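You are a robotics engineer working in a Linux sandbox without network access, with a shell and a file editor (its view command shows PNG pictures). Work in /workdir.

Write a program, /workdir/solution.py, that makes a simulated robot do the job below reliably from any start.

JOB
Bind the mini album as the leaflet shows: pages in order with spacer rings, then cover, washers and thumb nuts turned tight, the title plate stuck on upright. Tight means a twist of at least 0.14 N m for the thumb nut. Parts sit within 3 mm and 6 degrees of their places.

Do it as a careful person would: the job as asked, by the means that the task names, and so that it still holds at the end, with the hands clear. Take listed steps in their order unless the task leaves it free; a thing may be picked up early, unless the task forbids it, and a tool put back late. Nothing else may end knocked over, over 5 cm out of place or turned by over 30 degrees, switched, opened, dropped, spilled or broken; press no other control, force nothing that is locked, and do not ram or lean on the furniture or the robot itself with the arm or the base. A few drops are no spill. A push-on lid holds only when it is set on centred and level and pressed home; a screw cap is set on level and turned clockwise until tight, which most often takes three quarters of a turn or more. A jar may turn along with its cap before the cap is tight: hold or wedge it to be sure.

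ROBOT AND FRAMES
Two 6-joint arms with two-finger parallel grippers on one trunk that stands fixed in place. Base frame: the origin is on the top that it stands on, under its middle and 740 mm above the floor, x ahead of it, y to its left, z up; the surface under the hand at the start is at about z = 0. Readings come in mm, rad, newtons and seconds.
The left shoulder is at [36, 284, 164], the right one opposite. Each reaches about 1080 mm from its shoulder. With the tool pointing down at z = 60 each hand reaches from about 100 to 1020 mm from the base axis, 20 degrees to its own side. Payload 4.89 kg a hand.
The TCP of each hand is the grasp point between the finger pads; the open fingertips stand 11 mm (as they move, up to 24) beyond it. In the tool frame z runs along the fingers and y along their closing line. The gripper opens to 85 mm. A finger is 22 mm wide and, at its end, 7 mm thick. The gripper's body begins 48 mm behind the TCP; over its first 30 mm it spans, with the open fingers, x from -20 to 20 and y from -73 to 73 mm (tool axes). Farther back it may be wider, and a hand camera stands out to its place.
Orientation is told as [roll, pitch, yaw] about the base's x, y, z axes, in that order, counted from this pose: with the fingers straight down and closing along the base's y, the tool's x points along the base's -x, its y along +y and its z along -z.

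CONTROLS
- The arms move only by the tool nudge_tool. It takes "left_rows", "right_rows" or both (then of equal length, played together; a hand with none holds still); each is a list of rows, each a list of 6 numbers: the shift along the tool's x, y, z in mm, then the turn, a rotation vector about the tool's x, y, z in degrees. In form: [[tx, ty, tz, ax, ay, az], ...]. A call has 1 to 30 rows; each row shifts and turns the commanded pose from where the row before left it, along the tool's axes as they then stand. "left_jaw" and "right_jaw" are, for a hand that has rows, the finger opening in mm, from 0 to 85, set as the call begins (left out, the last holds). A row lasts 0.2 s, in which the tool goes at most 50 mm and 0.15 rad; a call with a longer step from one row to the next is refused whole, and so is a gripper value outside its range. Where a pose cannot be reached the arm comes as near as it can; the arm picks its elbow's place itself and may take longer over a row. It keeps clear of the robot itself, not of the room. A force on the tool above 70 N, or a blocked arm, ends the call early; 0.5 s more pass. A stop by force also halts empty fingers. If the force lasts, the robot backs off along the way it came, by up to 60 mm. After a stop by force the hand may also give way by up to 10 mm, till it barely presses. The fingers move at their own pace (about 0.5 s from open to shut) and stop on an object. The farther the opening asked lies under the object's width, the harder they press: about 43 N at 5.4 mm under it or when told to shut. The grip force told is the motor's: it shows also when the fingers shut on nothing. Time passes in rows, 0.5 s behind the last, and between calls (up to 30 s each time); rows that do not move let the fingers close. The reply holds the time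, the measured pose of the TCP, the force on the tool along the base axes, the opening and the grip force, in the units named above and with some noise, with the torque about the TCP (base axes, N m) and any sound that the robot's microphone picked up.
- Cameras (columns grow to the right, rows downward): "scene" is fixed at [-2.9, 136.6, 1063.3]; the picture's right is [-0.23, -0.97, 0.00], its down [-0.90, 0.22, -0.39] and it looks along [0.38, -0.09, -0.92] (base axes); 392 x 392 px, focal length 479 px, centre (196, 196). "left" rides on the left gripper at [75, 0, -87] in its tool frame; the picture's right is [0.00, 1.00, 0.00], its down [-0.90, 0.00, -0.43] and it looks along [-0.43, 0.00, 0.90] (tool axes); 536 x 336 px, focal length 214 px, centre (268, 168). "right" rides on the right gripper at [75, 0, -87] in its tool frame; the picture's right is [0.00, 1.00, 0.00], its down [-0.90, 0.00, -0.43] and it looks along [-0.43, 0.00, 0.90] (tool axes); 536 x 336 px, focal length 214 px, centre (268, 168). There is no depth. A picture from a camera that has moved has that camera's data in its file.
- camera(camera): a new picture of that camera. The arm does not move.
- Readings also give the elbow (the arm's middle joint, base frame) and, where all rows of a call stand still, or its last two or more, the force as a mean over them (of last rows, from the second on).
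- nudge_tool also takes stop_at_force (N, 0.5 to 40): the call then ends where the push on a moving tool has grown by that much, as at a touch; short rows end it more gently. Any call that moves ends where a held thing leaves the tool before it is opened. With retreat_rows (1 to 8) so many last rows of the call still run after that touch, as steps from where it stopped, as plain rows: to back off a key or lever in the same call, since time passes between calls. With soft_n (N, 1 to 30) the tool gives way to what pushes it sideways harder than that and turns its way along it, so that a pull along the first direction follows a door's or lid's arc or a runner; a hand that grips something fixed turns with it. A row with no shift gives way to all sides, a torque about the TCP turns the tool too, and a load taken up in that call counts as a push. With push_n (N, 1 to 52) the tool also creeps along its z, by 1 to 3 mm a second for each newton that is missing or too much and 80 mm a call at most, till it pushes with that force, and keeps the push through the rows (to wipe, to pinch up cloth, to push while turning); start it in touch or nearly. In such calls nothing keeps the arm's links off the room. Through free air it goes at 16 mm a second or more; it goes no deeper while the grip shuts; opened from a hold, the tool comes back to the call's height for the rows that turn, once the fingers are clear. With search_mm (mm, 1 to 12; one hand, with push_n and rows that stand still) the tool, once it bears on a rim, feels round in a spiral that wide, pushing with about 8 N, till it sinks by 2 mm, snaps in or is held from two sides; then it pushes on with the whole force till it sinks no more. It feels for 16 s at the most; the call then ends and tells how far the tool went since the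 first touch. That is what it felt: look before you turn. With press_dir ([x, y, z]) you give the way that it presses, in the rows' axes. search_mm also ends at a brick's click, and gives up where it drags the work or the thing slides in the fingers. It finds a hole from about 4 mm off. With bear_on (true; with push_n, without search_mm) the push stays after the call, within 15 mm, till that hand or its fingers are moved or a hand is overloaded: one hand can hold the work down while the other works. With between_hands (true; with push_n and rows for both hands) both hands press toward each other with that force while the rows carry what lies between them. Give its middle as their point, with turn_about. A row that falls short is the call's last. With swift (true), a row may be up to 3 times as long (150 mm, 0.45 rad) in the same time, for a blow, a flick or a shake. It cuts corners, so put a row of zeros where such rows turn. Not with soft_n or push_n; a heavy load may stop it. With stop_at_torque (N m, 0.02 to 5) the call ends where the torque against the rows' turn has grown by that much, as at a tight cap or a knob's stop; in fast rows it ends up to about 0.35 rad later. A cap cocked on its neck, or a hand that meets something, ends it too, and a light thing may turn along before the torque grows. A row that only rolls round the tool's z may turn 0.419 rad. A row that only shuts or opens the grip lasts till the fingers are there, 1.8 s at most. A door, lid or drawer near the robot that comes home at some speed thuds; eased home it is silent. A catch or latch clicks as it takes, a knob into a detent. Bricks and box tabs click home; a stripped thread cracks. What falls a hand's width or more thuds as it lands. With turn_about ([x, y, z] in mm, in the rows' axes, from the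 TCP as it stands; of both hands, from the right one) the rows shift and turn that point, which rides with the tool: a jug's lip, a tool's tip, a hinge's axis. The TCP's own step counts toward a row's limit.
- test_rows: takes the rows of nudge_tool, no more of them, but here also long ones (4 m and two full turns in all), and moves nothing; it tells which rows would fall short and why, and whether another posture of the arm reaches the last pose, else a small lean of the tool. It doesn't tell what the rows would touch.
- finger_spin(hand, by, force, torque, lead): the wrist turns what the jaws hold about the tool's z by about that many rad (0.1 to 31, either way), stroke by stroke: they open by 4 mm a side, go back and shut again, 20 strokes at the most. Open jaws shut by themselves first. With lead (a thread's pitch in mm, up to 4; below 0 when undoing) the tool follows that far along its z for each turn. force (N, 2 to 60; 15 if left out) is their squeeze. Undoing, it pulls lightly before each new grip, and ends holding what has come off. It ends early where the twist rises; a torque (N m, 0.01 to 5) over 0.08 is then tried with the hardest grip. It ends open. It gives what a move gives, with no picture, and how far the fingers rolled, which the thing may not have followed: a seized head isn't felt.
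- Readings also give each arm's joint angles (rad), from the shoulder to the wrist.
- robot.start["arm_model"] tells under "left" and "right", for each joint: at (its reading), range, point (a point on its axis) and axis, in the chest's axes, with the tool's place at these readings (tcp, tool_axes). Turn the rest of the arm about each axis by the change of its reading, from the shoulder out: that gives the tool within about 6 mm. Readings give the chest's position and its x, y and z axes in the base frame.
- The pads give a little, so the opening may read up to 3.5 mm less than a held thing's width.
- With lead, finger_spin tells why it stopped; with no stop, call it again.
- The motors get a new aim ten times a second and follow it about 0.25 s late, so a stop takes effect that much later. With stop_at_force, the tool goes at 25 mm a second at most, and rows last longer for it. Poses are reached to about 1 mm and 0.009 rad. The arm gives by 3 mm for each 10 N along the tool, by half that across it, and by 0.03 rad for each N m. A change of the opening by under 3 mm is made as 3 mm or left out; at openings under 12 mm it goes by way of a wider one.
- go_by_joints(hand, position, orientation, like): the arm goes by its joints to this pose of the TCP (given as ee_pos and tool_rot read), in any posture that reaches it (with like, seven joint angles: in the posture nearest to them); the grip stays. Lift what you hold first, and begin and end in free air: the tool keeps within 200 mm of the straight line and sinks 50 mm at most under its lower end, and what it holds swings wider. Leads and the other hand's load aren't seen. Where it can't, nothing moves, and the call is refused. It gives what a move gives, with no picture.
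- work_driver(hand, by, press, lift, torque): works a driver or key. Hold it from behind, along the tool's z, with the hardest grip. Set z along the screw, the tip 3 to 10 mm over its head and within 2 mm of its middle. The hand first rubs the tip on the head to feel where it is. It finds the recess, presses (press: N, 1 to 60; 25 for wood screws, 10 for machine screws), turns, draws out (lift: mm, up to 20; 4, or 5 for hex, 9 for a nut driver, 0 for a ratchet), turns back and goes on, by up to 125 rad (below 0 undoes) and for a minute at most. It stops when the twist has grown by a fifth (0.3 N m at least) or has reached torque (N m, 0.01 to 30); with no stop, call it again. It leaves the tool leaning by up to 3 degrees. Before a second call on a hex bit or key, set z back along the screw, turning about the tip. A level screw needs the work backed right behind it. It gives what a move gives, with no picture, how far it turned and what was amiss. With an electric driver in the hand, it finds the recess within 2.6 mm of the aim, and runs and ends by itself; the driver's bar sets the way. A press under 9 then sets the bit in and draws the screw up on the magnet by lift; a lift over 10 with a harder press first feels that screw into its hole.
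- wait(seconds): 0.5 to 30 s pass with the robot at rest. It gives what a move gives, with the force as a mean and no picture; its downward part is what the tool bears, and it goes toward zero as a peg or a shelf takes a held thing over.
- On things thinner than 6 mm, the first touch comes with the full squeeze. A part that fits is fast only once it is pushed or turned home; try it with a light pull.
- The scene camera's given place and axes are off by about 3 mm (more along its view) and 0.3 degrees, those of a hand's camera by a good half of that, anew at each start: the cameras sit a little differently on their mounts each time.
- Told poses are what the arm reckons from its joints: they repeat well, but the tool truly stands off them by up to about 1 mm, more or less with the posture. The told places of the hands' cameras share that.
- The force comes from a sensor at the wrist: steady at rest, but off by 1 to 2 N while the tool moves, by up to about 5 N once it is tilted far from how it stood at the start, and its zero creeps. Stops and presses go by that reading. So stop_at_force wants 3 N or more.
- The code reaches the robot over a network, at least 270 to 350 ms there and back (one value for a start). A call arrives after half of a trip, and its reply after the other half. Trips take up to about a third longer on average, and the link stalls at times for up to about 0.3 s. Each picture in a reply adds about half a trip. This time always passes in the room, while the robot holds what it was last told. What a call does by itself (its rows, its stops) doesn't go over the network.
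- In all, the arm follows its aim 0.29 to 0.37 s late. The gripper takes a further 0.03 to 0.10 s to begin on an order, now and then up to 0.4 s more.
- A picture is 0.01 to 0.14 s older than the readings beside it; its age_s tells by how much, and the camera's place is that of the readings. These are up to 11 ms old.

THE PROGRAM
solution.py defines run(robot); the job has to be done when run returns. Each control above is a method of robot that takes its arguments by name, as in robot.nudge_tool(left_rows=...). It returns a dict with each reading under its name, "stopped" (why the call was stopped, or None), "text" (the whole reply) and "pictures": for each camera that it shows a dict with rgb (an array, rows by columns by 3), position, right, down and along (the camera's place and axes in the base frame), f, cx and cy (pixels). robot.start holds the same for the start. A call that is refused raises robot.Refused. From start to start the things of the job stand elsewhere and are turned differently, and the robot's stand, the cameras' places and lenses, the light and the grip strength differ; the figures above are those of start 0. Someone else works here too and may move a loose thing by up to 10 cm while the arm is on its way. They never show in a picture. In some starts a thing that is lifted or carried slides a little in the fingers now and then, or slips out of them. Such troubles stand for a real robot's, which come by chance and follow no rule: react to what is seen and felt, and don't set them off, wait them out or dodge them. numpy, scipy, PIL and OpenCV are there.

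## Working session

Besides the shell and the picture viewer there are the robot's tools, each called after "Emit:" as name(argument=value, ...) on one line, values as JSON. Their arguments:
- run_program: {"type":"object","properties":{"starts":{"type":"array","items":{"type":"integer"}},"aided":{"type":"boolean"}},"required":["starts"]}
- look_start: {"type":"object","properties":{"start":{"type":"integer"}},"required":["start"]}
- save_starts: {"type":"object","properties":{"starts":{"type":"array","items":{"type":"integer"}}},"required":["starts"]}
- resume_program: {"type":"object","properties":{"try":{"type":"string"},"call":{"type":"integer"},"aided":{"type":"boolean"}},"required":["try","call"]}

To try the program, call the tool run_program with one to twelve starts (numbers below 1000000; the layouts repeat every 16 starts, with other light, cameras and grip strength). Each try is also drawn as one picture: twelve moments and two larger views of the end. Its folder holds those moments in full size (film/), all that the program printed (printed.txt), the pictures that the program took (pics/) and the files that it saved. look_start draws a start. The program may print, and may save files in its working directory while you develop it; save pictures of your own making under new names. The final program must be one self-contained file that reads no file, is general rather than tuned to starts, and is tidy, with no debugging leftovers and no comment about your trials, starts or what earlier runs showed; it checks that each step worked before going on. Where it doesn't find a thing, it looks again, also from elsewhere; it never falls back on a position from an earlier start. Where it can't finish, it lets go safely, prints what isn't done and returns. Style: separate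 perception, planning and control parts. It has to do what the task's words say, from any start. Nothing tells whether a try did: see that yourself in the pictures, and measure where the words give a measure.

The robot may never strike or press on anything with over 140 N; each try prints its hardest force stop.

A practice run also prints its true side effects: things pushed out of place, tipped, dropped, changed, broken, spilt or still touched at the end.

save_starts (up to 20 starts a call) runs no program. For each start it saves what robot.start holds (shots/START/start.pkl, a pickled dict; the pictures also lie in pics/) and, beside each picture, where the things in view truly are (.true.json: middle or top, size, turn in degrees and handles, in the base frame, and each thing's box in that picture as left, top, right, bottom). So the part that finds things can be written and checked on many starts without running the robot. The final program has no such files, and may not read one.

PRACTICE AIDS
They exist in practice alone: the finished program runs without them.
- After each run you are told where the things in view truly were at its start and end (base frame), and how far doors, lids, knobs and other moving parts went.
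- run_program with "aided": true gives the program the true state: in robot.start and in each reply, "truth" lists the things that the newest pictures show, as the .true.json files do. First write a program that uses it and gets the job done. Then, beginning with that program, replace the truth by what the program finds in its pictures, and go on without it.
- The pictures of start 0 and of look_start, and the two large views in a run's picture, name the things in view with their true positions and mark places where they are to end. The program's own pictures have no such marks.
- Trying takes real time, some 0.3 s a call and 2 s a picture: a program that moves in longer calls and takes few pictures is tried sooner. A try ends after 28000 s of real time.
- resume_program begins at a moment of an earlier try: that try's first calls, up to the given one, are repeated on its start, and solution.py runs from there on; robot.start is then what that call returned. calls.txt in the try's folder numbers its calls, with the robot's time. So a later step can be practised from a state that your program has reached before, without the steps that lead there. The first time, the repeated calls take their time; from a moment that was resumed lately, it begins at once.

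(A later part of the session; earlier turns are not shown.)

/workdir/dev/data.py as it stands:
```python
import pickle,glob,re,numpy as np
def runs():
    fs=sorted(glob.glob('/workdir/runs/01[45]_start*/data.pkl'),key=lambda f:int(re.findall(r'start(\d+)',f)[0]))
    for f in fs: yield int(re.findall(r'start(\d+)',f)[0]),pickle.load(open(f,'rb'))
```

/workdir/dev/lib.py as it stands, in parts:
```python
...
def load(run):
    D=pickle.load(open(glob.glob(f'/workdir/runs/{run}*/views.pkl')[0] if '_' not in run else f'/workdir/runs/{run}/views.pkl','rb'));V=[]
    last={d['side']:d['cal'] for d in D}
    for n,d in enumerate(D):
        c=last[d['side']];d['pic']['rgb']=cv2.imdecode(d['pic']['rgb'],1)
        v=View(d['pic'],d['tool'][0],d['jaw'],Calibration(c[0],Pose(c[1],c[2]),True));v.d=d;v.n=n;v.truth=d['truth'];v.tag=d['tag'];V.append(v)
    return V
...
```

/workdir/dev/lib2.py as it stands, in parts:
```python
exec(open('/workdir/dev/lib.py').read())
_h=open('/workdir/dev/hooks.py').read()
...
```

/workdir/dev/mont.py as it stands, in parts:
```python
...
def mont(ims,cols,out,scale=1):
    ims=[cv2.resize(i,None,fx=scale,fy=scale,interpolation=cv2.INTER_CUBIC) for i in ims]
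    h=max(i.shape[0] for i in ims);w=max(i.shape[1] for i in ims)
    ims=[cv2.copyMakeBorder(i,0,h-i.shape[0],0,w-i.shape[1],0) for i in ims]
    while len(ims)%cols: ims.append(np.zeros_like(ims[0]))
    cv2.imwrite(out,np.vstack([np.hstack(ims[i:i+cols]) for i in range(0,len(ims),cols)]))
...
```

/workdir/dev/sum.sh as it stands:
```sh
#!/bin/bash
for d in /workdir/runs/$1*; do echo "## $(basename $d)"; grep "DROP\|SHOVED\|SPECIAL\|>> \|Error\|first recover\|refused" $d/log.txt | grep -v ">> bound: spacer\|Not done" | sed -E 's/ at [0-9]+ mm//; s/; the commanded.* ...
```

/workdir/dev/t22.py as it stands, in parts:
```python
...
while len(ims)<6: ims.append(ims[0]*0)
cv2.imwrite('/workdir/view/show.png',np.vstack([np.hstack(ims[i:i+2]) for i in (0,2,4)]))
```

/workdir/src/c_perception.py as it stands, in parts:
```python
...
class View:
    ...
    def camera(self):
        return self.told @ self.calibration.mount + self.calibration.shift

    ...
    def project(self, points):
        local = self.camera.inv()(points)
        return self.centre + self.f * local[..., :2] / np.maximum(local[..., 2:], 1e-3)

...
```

Emit:
run_program(starts=[1020,1021,1022,1023], aided=true)

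```text
start 1020: the program ran to its end; ended at 370 s after 275 calls; force stops 0; side effects: none; picture: runs/072_start1020/film.png
truly, at the start (base frame, mm): album page middle [320.0, -170.0, 21.0], turned -90.0 degrees; spacer ring middle [395.0, 20.0, 12.0], turned -35.0 degrees; album page middle [215.0, 340.0, 21.0], turned -90.0 degrees; album page middle [420.0, 340.0, 21.0], turned -90.0 degrees; album page middle [215.0, -170.0, 21.0], turned -90.0 degrees; album front cover middle [421.0, -170.0, 18.0], turned -90.0 degrees; title plate middle [320.0, 340.0, 19.0], turned -90.0 degrees; flower washer middle [410.0, 210.0, 18.0], turned -90.0 degrees; flower washer middle [410.0, -40.0, 18.0], turned -90.0 degrees; thumb nut middle [420.0, 145.0, 14.0], turned -90.0 degrees; album leaflet middle [566.0, 85.0, 133.0], turned -90.0 degrees; purple t-shirt middle [283.0, 579.0, 32.0], its own corners (two of the hem, then the upper outer ends) [[204.0, 575.0, 1.0], [276.0, 583.0, 1.0], [332.0, 481.0, 1.0], [228.0, 656.0, 1.0]], the middle of its top edge [367.0, 557.0, 5.0], 20% lying open; album back cover middle [320.0, 85.0, 40.0], turned -90.0 degrees
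truly, at the end (base frame, mm): album page middle [288.0, 127.0, 17.0], turned -95.0 degrees; spacer ring middle [395.0, 20.0, 12.0], turned -35.0 degrees; spacer ring middle [281.0, -43.0, 12.0], turned 116.0 degrees; album page middle [215.0, 340.0, 21.0], turned -90.0 degrees; spacer ring middle [298.0, 289.0, 12.0], turned 45.0 degrees; album page middle [420.0, 340.0, 21.0], turned -90.0 degrees; spacer ring middle [311.0, 180.0, 12.0], turned 166.0 degrees; album page middle [215.0, -170.0, 21.0], turned -90.0 degrees; album front cover middle [421.0, -170.0, 18.0], turned -90.0 degrees; title plate middle [320.0, 340.0, 19.0], turned -90.0 degrees; flower washer middle [410.0, 210.0, 18.0], turned -90.0 degrees; flower washer middle [410.0, -40.0, 18.0], turned -90.0 degrees; thumb nut middle [420.0, 145.0, 14.0], turned -90.0 degrees; thumb nut middle [294.0, 217.0, 14.0], turned 125.0 degrees; album back cover middle [320.0, 85.0, 40.0], turned -90.0 degrees; album project board middle [305.0, 85.0, 8.0], turned -90.0 degrees
Stopped: no loose orange page is to be seen

start 1021: the program ran to its end; ended at 2351 s after 1367 calls; force stops 0; side effects: none; picture: runs/072_start1021/film.png
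truly, at the start (base frame, mm): album page middle [370.0, -270.0, 21.0], turned -90.0 degrees; spacer ring middle [257.0, 153.0, 12.0], turned 63.0 degrees; album page middle [265.0, 240.0, 21.0], turned -90.0 degrees; spacer ring middle [205.0, 198.0, 12.0], turned -176.0 degrees; spacer ring middle [139.0, 52.0, 4.0], turned 50.0 degrees; album page middle [470.0, 240.0, 21.0], turned -90.0 degrees; spacer ring middle [322.0, 308.0, 12.0], turned -13.0 degrees; spacer ring middle [354.0, -139.0, 12.0], turned 28.0 degrees; album page middle [265.0, -270.0, 21.0], turned -90.0 degrees; spacer ring middle [352.0, 88.0, 12.0], turned 78.0 degrees; spacer ring middle [390.0, -140.0, 12.0], turned 11.0 degrees; album front cover middle [471.0, -270.0, 18.0], turned -90.0 degrees; title plate middle [370.0, 240.0, 19.0], turned -90.0 degrees; flower washer middle [460.0, 110.0, 18.0], turned -90.0 degrees; flower washer middle [460.0, -140.0, 18.0], turned -90.0 degrees; thumb nut middle [429.0, 153.0, 14.0], turned 67.0 degrees
truly, at the end (base frame, mm): album page middle [371.0, -14.0, 17.0], turned -90.0 degrees; album page middle [371.0, -14.0, 28.0], turned -90.0 degrees; spacer ring middle [391.0, -55.0, 41.0], turned -176.0 degrees; spacer ring middle [391.0, 28.0, 41.0], turned 50.0 degrees; album page middle [371.0, -14.0, 39.0], turned -90.0 degrees; spacer ring middle [322.0, 309.0, 12.0], turned -13.0 degrees; album page middle [464.0, -45.0, 13.0], turned -76.0 degrees; album front cover middle [471.0, -269.0, 18.0], turned -90.0 degrees; title plate middle [370.0, 241.0, 19.0], turned -90.0 degrees; flower washer middle [460.0, 111.0, 18.0], turned -90.0 degrees; flower washer middle [460.0, -139.0, 18.0], turned -90.0 degrees; thumb nut middle [429.0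, 154.0, 14.0], turned 67.0 degrees; thumb nut middle [544.0, 228.0, 6.0], turned -174.0 degrees; album back cover middle [371.0, -14.0, 40.0], turned -90.0 degrees; album project board middle [355.0, -14.0, 8.0], turned -90.0 degrees; album leaflet middle [616.0, -15.0, 133.0], turned -90.0 degrees
Stopped: the purple page at 44 mm couldn't be bound

start 1022: the program ran to its end; ended at 2364 s after 1403 calls; force stops 0; side effects: none; picture: runs/072_start1022/film.png
truly, at the start (base frame, mm): album page middle [320.0, -170.0, 21.0], turned -90.0 degrees; spacer ring middle [262.0, 176.0, 12.0], turned -121.0 degrees; album page middle [215.0, 340.0, 21.0], turned -90.0 degrees; spacer ring middle [339.0, -80.0, 12.0], turned -57.0 degrees; spacer ring middle [301.0, -13.0, 12.0], turned -23.0 degrees; album page middle [420.0, 340.0, 21.0], turned -90.0 degrees; spacer ring middle [258.0, 11.0, 12.0], turned -109.0 degrees; spacer ring middle [160.0, -195.0, 12.0], turned 47.0 degrees; album page middle [215.0, -170.0, 21.0], turned -90.0 degrees; spacer ring middle [207.0, 86.0, 12.0], turned 122.0 degrees; spacer ring middle [525.0, -171.0, 4.0], turned -147.0 degrees; album front cover middle [421.0, -170.0, 18.0], turned -90.0 degrees; title plate middle [320.0, 340.0, 19.0], turned -90.0 degrees; flower washer middle [410.0, 210.0, 18.0], turned -90.0 degrees; flower washer middle [410.0, -40.0, 18.0], turned -90.0 degrees; thumb nut middle [371.0, 187.0, 14.0], turned -19.0 degrees
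truly, at the end (base frame, mm): album page middle [321.0, 86.0, 17.0], turned -90.0 degrees; spacer ring middle [340.0, 44.0, 41.0], turned 23.0 degrees; album page middle [321.0, 86.0, 28.0], turned -90.0 degrees; spacer ring middle [340.0, 128.0, 41.0], turned -59.0 degrees; album page middle [321.0, 86.0, 39.0], turned -90.0 degrees; spacer ring middle [160.0, -195.0, 12.0], turned 47.0 degrees; album page middle [385.0, 52.0, 13.0], turned -94.0 degrees; spacer ring middle [525.0, -171.0, 4.0], turned -147.0 degrees; album front cover middle [421.0, -170.0, 18.0], turned -90.0 degrees; title plate middle [320.0, 340.0, 19.0], turned -90.0 degrees; flower washer middle [410.0, 210.0, 18.0], turned -90.0 degrees; flower washer middle [410.0, -40.0, 18.0], turned -90.0 degrees; thumb nut middle [371.0, 187.0, 14.0], turned -19.0 degrees; thumb nut middle [280.0, 264.0, 14.0], turned 84.0 degrees; album back cover middle [321.0, 86.0, 40.0], turned -90.0 degrees; album project board middle [305.0, 85.0, 8.0], turned -90.0 degrees
Stopped: the purple page at 44 mm couldn't be bound

start 1023: the program ran to its end; ended at 669 s after 451 calls; force stops 0; side effects: none; picture: runs/072_start1023/film.png
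truly, at the start (base frame, mm): album page middle [370.0, -170.0, 21.0], turned -90.0 degrees; spacer ring middle [342.0, -32.0, 12.0], turned -31.0 degrees; spacer ring middle [319.0, 331.0, 12.0], turned -145.0 degrees; album page middle [265.0, 340.0, 21.0], turned -90.0 degrees; spacer ring middle [376.0, 173.0, 12.0], turned -121.0 degrees; spacer ring middle [352.0, 238.0, 12.0], turned -140.0 degrees; album page middle [470.0, 340.0, 21.0], turned -90.0 degrees; spacer ring middle [209.0, 210.0, 12.0], turned 51.0 degrees; spacer ring middle [185.0, 276.0, 8.0], turned -161.0 degrees; album page middle [265.0, -170.0, 21.0], turned -90.0 degrees; spacer ring middle [117.0, 181.0, 4.0], turned -28.0 degrees; spacer ring middle [144.0, 7.0, 4.0], turned -129.0 degrees; album front cover middle [471.0, -170.0, 18.0], turned -90.0 degrees; title plate middle [370.0, 340.0, 19.0], turned -90.0 degrees; flower washer middle [460.0, 210.0, 18.0], turned -90.0 degrees; flower washer middle [460.0, -40.0, 18.0], turned -90.0 degrees
truly, at the end (base frame, mm): album page middle [355.0, 80.0, 16.0], turned -97.0 degrees; spacer ring middle [397.0, -29.0, 12.0], turned -19.0 degrees; spacer ring middle [258.0, 309.0, 16.0], turned -170.0 degrees; album page middle [231.0, 267.0, 18.0], turned -72.0 degrees; spacer ring middle [335.0, 157.0, 12.0], turned -94.0 degrees; spacer ring middle [293.0, 216.0, 12.0], turned -121.0 degrees; album page middle [410.0, 326.0, 13.0], turned -77.0 degrees; spacer ring middle [241.0, 134.0, 12.0], turned 88.0 degrees; spacer ring middle [175.0, 278.0, 8.0], turned -76.0 degrees; album page middle [404.0, -155.0, 21.0], turned -84.0 degrees; spacer ring middle [117.0, 181.0, 4.0], turned -28.0 degrees; spacer ring middle [144.0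, 7.0, 4.0], turned -129.0 degrees; album front cover middle [532.0, -135.0, 16.0], turned -83.0 degrees; title plate middle [368.0, 330.0, 19.0], turned -85.0 degrees; flower washer middle [382.0, 221.0, 10.0], turned -66.0 degrees; flower washer middle [475.0, -12.0, 10.0], turned -102.0 degrees
Stopped: the orange page at 12 mm couldn't be bound
```

```bash
cd /workdir; dev/sum.sh 072
```

```text
## 072_start1020
[ 115.6] DROP orange page [-6.65 42.67 38.  ] [([288.0, 127.0, 17.0], -95.0, 178)]
[ 198.6] >> orange page: it isn't where it was seen
[ 247.2] >> orange page: it isn't where it was seen
[ 363.9] >> Stopped: no loose orange page is to be seen
## 072_start1021
[ 112.2] DROP orange page [-51.84  36.14  38.  ] [([331.0, 22.0, 17.0], -87.0, 9)]
[ 201.5] >> bound: orange page
[ 314.3] DROP green page [  6.4  -23.92   8.  ] [([362.0, -40.0, 28.0], -99.0, 0)]
[ 435.7]    SHOVED [ 350.76 -113.82   48.27] [355.24 -85.17  48.27]
[ 471.8] >> green page: neither hand could get at it
[ 522.7] DROP green page [11.73 62.76 38.  ] [([369.0, 55.0, 24.0], -128.0, 11)]
[ 608.8]    SHOVED [415.47 112.66  33.4 ] [397.57  89.84  33.4 ]
[ 644.0] >> green page: neither hand could get at it
[ 724.8] >> bound: green page
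[ 834.5] DROP yellow page [48.36 39.95  8.  ] []
[ 918.5]    SHOVED [435.61  97.4   33.66] [435.79  43.4   33.66]
[ 952.0] >> yellow page: neither hand could get at it
[ 998.9] DROP yellow page [19.6 44.1  8. ] [([398.0, 43.0, 61.0], -109.0, 56)]
[1206.9] >> yellow page: it isn't where it was seen
[1252.3] DROP yellow page [-27.59 -24.97   8.  ] [([334.0, -37.0, 27.0], -85.0, 33)]
[1359.4] >> bound: yellow page
[1482.3] DROP purple page [22.92 44.88  8.  ] [([437.0, 48.0, 13.0], -75.0, 180)]
[1573.3]    SHOVED [416.54 120.11  33.4 ] [443.5   19.66  33.4 ]
[1606.6] >> purple page: neither hand could get at it
[1670.8]    SHOVED [ 484.05 -120.65   33.4 ] [476.06 -92.77  33.4 ]
[1698.3] >> purple page: neither hand could get at it
[1761.9]    SHOVED [436.72  47.94  33.4 ] [444.42  19.98  33.4 ]
[1795.4] >> purple page: neither hand could get at it
[1859.1]    SHOVED [ 483.62 -119.99   33.4 ] [475.76 -92.08  33.4 ]
[1886.7] >> purple page: neither hand could get at it
[1949.0]    SHOVED [436.94  49.42  33.4 ] [444.49  21.42  33.4 ]
[1982.3] >> purple page: neither hand could get at it
[2046.4]    SHOVED [ 482.83 -118.41   33.4 ] [475.12 -90.45  33.4 ]
[2074.1] >> purple page: neither hand could get at it
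[2136.7]    SHOVED [437.61  50.18  33.4 ] [444.95  22.12  33.4 ]
[2164.4] >> purple page: neither hand could get at it
[2226.8]    SHOVED [ 482.65 -118.39   33.4 ] [475.18 -90.37  33.4 ]
[2254.5] >> purple page: neither hand could get at it
[2317.0]    SHOVED [438.2   51.11  33.4 ] [445.33  23.    33.4 ]
[2344.7] >> purple page: neither hand could get at it
[2344.7] >> Stopped: the purple page couldn't be bound
## 072_start1022
[ 105.0] >> orange page: the left arm stopped: stopped in row 9 (left hand): the held thing left the tool
[ 218.3] >> bound: orange page
[ 395.7] DROP green page [-6.55 52.59  8.  ] [([310.0, 147.0, 25.0], -95.0, 11)]
[ 484.5] DROP green page [-59.75 -55.75   8.  ] [([264.0, 33.0, 16.0], -67.0, 5)]
[ 598.6] >> bound: green page
[ 635.8] >> spacer ring on the left post: it isn't where it was seen
[ 759.0] DROP yellow page [-15.69 -52.64   8.  ] [([304.0, 30.0, 35.0], -95.0, 21)]
[ 832.7] DROP yellow page [23.03 48.12  8.  ] [([312.0, 153.0, 32.0], -117.0, 20)]
[ 908.1] DROP yellow page [-40.25  19.08   8.  ] [([287.0, 102.0, 28.0], -85.0, 35)]
[1005.5] >> bound: yellow page
[1120.6] >> purple page: the left arm stopped: stopped in row 10 (left hand): the held thing left the tool
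[1194.6] DROP purple page [ 16.87 -67.12   8.  ] [([341.0, 16.0, 54.0], -108.0, 45)]
[1474.2] DROP purple page [ 39.94 -28.11   8.  ] [([385.0, 73.0, 15.0], -95.0, 4)]
[1559.2]    SHOVED [392.72 147.77  35.42] [390.09 118.88  35.42]
[1593.5] >> purple page: neither hand could get at it
[1655.2]    SHOVED [379.14 -23.04  33.95] [381.77   5.84  33.95]
[1689.5] >> purple page: neither hand could get at it
[1750.9]    SHOVED [394.39 151.83  34.02] [392.1  122.92  34.02]
[1785.2] >> purple page: neither hand could get at it
[1847.0]    SHOVED [379.69 -22.76  33.96] [382.18   6.13  33.96]
[1881.4] >> purple page: neither hand could get at it
[1943.2]    SHOVED [393.73 151.62  33.92] [391.53 122.7   33.92]
[1977.7] >> purple page: neither hand could get at it
[2039.3]    SHOVED [379.76 -22.13  33.9 ] [382.17   6.77  33.9 ]
[2073.4] >> purple page: neither hand could get at it
[2135.0]    SHOVED [393.22 152.22  34.08] [391.14 123.29  34.08]
[2169.5] >> purple page: neither hand could get at it
[2231.1]    SHOVED [380.7  -21.89  33.73] [382.83   7.03  33.73]
[2265.6] >> purple page: neither hand could get at it
[2327.1]    SHOVED [392.25 152.16  34.03] [390.41 123.22  34.03]
[2361.6] >> purple page: neither hand could get at it
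[2361.6] >> Stopped: the purple page couldn't be bound
## 072_start1023
[ 117.8] DROP orange page [-27.15  15.77   8.  ] [([341.0, 96.0, 16.0], -106.0, 3)]
[ 178.3] >> orange page: the left arm stopped: stopped in row 4 (left hand): the held thing left the tool
[ 238.1] >> orange page: the left arm stopped: stopped in row 5 (left hand): the held thing left the tool
[ 299.1] >> orange page: the left arm stopped: stopped in row 4 (left hand): the held thing left the tool
[ 364.4] >> orange page: the left arm stopped: stopped in row 6 (left hand): the held thing left the tool
[ 426.1] >> orange page: the left arm stopped: stopped in row 5 (left hand): the held thing left the tool
[ 486.4] >> orange page: the left arm stopped: stopped in row 5 (left hand): the held thing left the tool
[ 545.8] >> orange page: the left arm stopped: stopped in row 4 (left hand): the held thing left the tool
[ 605.3] >> orange page: the left arm stopped: stopped in row 4 (left hand): the held thing left the tool
[ 665.3] >> orange page: the left arm stopped: stopped in row 4 (left hand): the held thing left the tool
[ 665.3] >> Stopped: the orange page couldn't be bound
```

View /workdir/runs/072_start1023/film.png

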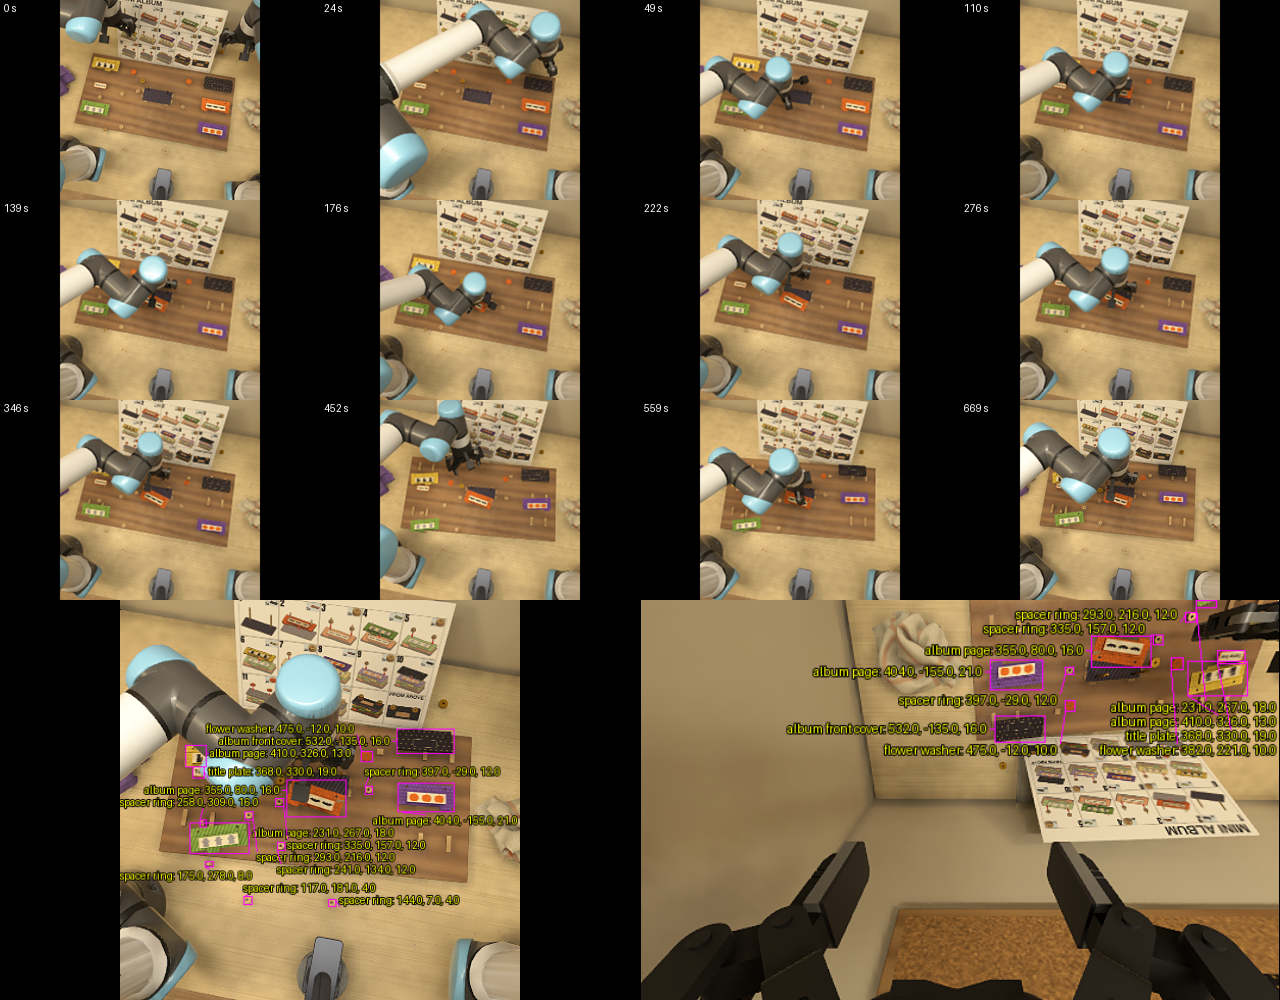

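```bash
cd /workdir && grep -v "weigh\|calibrate" runs/072_start1023/log.txt | sed -E "s/stock \[.*(\('[^(]*\))\] missing/stock ..\1 missing/" | sed -n 6,32p | cut -c1-250; grep -v " test " runs/072_start1023/full.txt | awk '$2>160 && $2<182' | cut -c1-200
```

```text
[  99.6]    again #19 orange page [ 370.89 -170.04   21.37] yaw -0.0 tilt 0 {'hole': 1.0, 'outline': 0.99, 'photo': 0.99} seen 1.8 moved [ 0.02 -0.06  0.  ] [('page', [370.0, -170.0, 21.0], -90.0, 0)]
[ 107.5]    took orange page shift 0 l p[ 364.8 -170.    45.5] aim[ 364.89 -170.04   44.77] yaw -90.2 F[-0.3, 0.1, 0.3] Tz 0.01 w 24.0 g 33.8 want [ 364.89 -170.04   44.77]
[ 117.8] DROP orange page at 12 mm [-27.15  15.77   8.  ] [([341.0, 96.0, 16.0], -106.0, 3)]
[ 117.8] == recover call 72 orange page at 12 mm
[ 156.0] stock ..('page', 341, 95, 15, 0.95, 2) missing []
[ 162.6]    seated #29 back cover [370.23  85.24  11.4 ] yaw -0.3 tilt 0 {'outline': 0.52} seen 2.0 off [-0.22  0.33  1.55] []
[ 162.6]    seated #29 back cover [370.23  85.24  11.39] yaw -0.3 tilt 0 {'outline': 0.52} seen 2.0 off [-0.22  0.32  1.54] []
[ 162.6] == bind call 104 orange page at 12 mm
[ 166.7]    again #30 orange page [341.92  95.9   16.08] yaw -16.2 tilt 2 {'hole': 1.0, 'outline': 0.94, 'photo': 1.0} seen 1.0 moved [-0.03  0.11  0.38] [('page', [341.0, 96.0, 16.0], -106.0, 3)]
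[ 168.9]    again #31 orange page [341.84  95.94  15.8 ] yaw -16.2 tilt 3 {'hole': 1.0, 'outline': 0.93, 'photo': 1.0} seen 1.8 moved [-0.08  0.04 -0.28] [('page', [341.0, 96.0, 16.0], -106.0, 3)]
[ 175.7]    text l p[334.6  96.9  39.5] aim[335.69  96.56  39.15] yaw 73.9 F[-13.0, 4.3, 23.2] Tz 0.08 w 24.0 g 34.0 ['heard: thud']
[ 176.8]    took orange page shift 0 l p[334.9  96.8  39.9] aim[335.69  96.56  39.15] yaw 73.9 F[1.8, -0.8, -5.4] Tz -0.17 w 24.0 g 34.4 want [335.69  96.56  39.15]
[ 178.3]    text l p[348.3  91.4 121.8] aim[335.69  96.56  39.15] yaw 80.6 F[0.4, -0.1, 0.1] Tz 0.01 w 3.5 g 0.0 ['stopped in row 4 (left hand): the held thing left the tool; the commanded pose is now the measured one']
[ 178.3] >> orange page at 12 mm: the left arm stopped: stopped in row 4 (left hand): the held thing left the tool; the commanded pose is now the measured one
[ 178.3] == recover call 114 orange page at 12 mm
[ 215.6] stock ..('page', 346, 96, 15, 0.96, 2) missing []
[ 222.0]    seated #40 back cover [373.76  86.08  11.14] yaw -0.5 tilt 0 {'outline': 0.47} seen 2.0 off [3.31 1.16 1.29] []
[ 222.0]    seated #40 back cover [373.74  86.12  11.21] yaw -0.5 tilt 0 {'outline': 0.47} seen 2.0 off [3.29 1.2  1.36] []
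[ 226.0]    again #41 orange page [346.23  96.79  16.08] yaw -16.4 tilt 3 {'hole': 1.0, 'outline': 0.95, 'photo': 1.0} seen 1.0 moved [-0.21  0.22  0.33] [('page', [345.0, 97.0, 16.0], -106.0, 3)]
[ 228.2]    again #42 orange page [346.37  96.77  15.39] yaw -16.3 tilt 3 {'hole': 1.0, 'outline': 0.89, 'photo': 0.99} seen 1.8 moved [ 0.14 -0.02 -0.69] [('page', [345.0, 97.0, 16.0], -106.0, 3)]
[ 236.2]    took orange page shift 0 l p[339.   97.4  39.5] aim[340.15  97.39  38.72] yaw 73.8 F[-0.4, -1.3, -3.5] Tz -0.13 w 24.0 g 33.7 want [340.15  97.39  38.72]
[ 238.1]    text l p[356.5  89.2 121.9] aim[340.15  97.39  38.72] yaw 84.6 F[-0.1, 0.3, -0.4] Tz 0.0 w 3.5 g 0.1 ['heard: thud', 'stopped in row 5 (left hand): the held thing left the tool; the commanded pose is now the measured one']
[ 238.1] >> orange page at 12 mm: the left arm stopped: stopped in row 5 (left hand): the held thing left the tool; the commanded pose is now the measured one
[ 238.1] == recover call 156 orange page at 12 mm
[ 275.5] stock ..('page', 353, 94, 15, 0.96, 2) missing []
[ 283.4]    seated #51 back cover [371.53  83.54   9.83] yaw 1.4 tilt 0 {'outline': 0.23} seen 2.0 off [ 1.08 -1.38 -0.02] []
[ 283.4]    seated #51 back cover [371.64  83.98  10.1 ] yaw 3.9 tilt 0 {'outline': 0.21} seen 2.0 off [ 1.19 -0.93  0.25] []
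101 160.6 nudge_ l 3 {'left_jaw': 70.0} [419.8, 57.4, 122.5] [-0.003, 0.0, 0.002] [0.1, 0.4, 0.1] 70.0 0.2 []
103 162.6 nudge_ l 3 {'left_jaw': 70.0} [419.6, 112.7, 123.0] [0.002, 0.0, 0.002] [0.2, -0.2, 0.4] 70.0 0.1 []
106 166.7 nudge_ l 11 {'left_jaw': 35.0} [348.0, 135.4, 136.7] [-0.001, -0.046, 1.281] [0.7, 0.0, 0.0] 34.8 0.1 []
108 168.9 nudge_ l 4 {'left_jaw': 35.0} [335.4, 95.1, 74.6] [0.005, -0.037, 1.29] [0.4, 0.1, 0.3] 34.8 0.1 []
110 171.0 nudge_ l 3 {} [335.7, 95.2, 57.9] [0.002, -0.049, 1.29] [0.0, 0.0, 0.3] 34.8 0.1 []
111 173.9 nudge_ l 10 {'stop_at_force': 5} [335.5, 96.4, 39.3] [0.0, -0.047, 1.29] [0.0, 0.0, 0.4] 34.8 0.1 []
112 175.7 nudge_ l 3 {'left_jaw': 4.0} [334.6, 96.9, 39.5] [-0.003, -0.051, 1.29] [-13.0, 4.3, 23.2] 24.0 34.0 ['heard: thud']
113 176.8 nudge_ l 1 {} [334.9, 96.8, 39.9] [-0.005, -0.052, 1.29] [1.8, -0.8, -5.4] 24.0 34.4 []
114 178.3 nudge_ l 6 {} [348.3, 91.4, 121.8] [-0.004, -0.028, 1.406] [0.4, -0.1, 0.1] 3.5 0.0 ['stopped in row 4 (left hand): the held thing left the tool; the comman']
115 179.9 nudge_ l 3 {} [348.3, 91.2, 121.8] [-0.005, -0.028, 1.406] [0.0, 0.0, -0.1] 3.5 0.1 []
116 181.6 nudge_ l 3 {'left_jaw': 32.0} [348.3, 91.2, 121.8] [-0.005, -0.028, 1.406] [0.0, 0.2, 0.0] 31.5 0.1 []
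```

```bash
cd /workdir && cat > dev/crop2.py <<'EOF'
# usage: crop2.py RUN x y z half n n n ...  -> bigger crops
exec(open('/workdir/dev/lib.py').read())
V=load(sys.argv[1]);p=np.array(list(map(float,sys.argv[2:5])));half=float(sys.argv[5]);ims=[]
for n in map(int,sys.argv[6:]):
    v=V[n]
    c=v.project(p);s=half*v.f/np.linalg.norm(v.camera.p-p);k=200/s
    im=cv2.warpAffine(v.rgb[...,::-1],np.array([[k,0,200-k*c[0]],[0,k,200-k*c[1]]]),(400,400),flags=cv2.INTER_CUBIC)
    im=np.uint8(255*(im/255.)**0.7)
    cv2.putText(im,f"{n} d{np.linalg.norm(v.camera.p-p):.0f}",(2,12),0,0.4,(255,255,255),1);ims.append(im)
mont(ims[:8],4,'/workdir/view/show.png',1.0)
EOF
python dev/crop2.py 072_start1023 355 90 12 85 8 9 10 17 23 25 30 31
```

```text
(no output)
```

View /workdir/view/show.png

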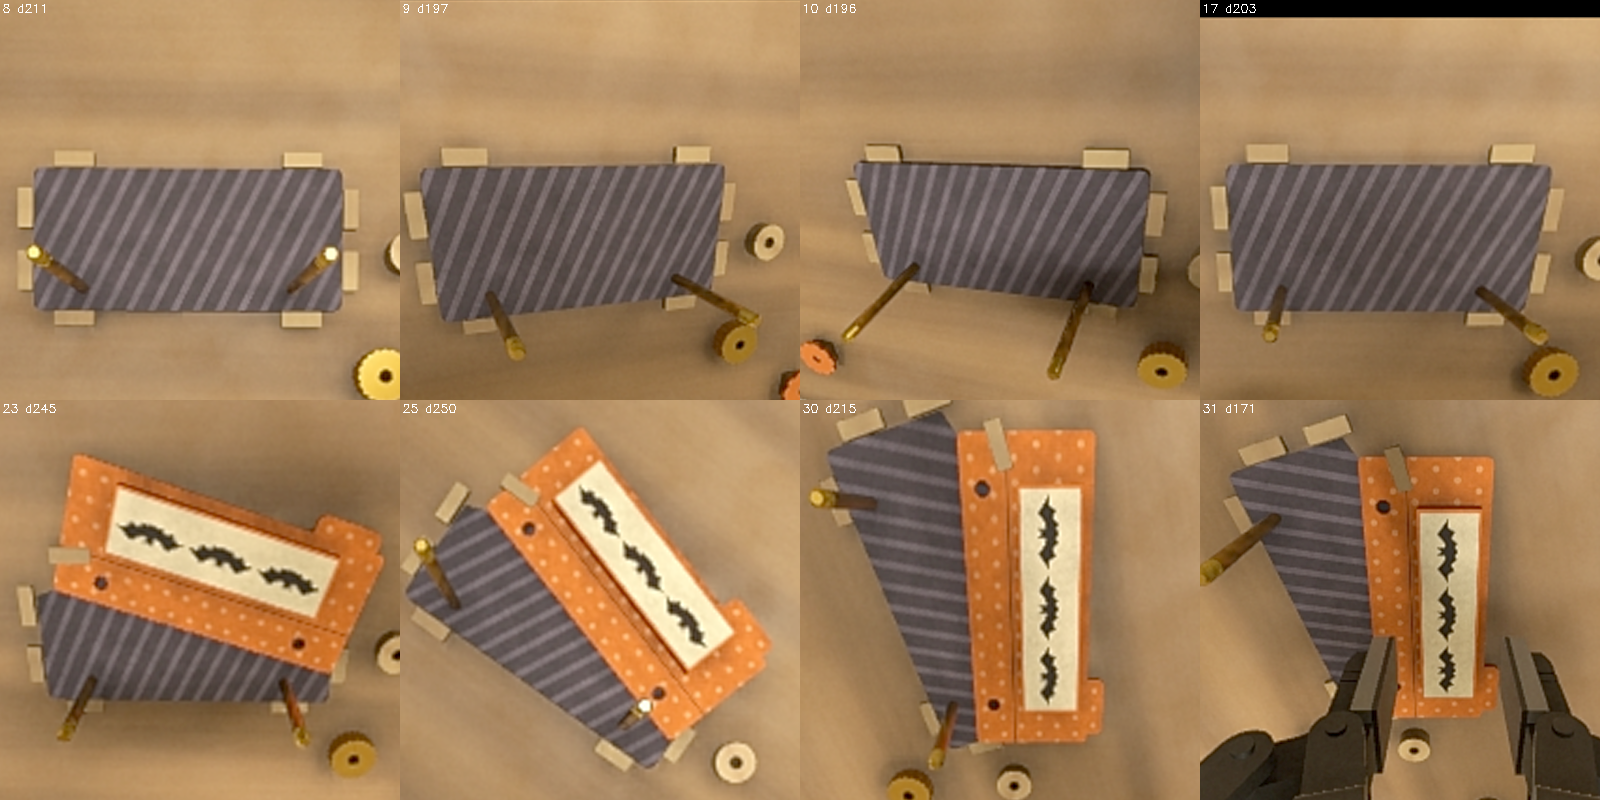

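```bash
cd /workdir && grep -v "weigh\|calibrate\|seated" runs/072_start1020/log.txt | sed -E "s/stock \[.*(\('[^(]*\))\] missing/stock ..\1 missing/" | sed -n 6,22p | cut -c1-250; python dev/crop2.py 072_start1020 288 127 17 95 23 24 25 30 31 32 33 41
```

```text
[ 115.6] DROP orange page at 12 mm [-6.65 42.67 38.  ] [([288.0, 127.0, 17.0], -95.0, 178)]
[ 115.6] == recover call 74 orange page at 12 mm
[ 153.7] stock ..('page', 285, 127, 17, 0.98, 177) missing []
[ 161.0] == bind call 106 orange page at 12 mm
[ 166.8]    again #30 orange page [286.23 127.86  17.39] yaw -4.9 tilt 177 {'hole': 0.92, 'outline': 1.0} seen 0.6 moved [0.32 0.27 0.03] [('page', [288.0, 127.0, 17.0], -95.0, 178)]
[ 198.6] stock ..('page', 285, 127, 17, 0.97, 177) missing []
[ 198.6] >> orange page at 12 mm: it isn't where it was seen
[ 198.6] == recover call 136 orange page at 12 mm
[ 215.4]    again #40 orange page [285.97 127.78  17.25] yaw -4.9 tilt 178 {'hole': 1.0, 'outline': 1.0} seen 0.6 moved [ 0.08  0.16 -0.33] [('page', [288.0, 127.0, 17.0], -95.0, 178)]
[ 247.2] stock ..('page', 215, 341, 21, 0.78, 0) missing ['orange page']
[ 247.2] >> orange page at 12 mm: it isn't where it was seen
[ 247.2] == recover call 173 orange page at 12 mm
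[ 311.8] stock ..('page', 215, 341, 21, 0.78, 0) missing ['orange page']
[ 363.9] stock ..('page', 215, 341, 21, 0.78, 0) missing ['orange page']
[ 363.9] >> Stopped: no loose orange page is to be seen
[ 369.7] >> Not done: orange page at 12 mm; spacer ring on the left post at 15 mm; spacer ring on the right post at 15 mm; green page at 23 mm; spacer ring on the left post at 26 mm; spacer ring on the right post at 26 mm; yellow page at 34 mm; space
[ 369.7] end, cpu 41.308734641
```

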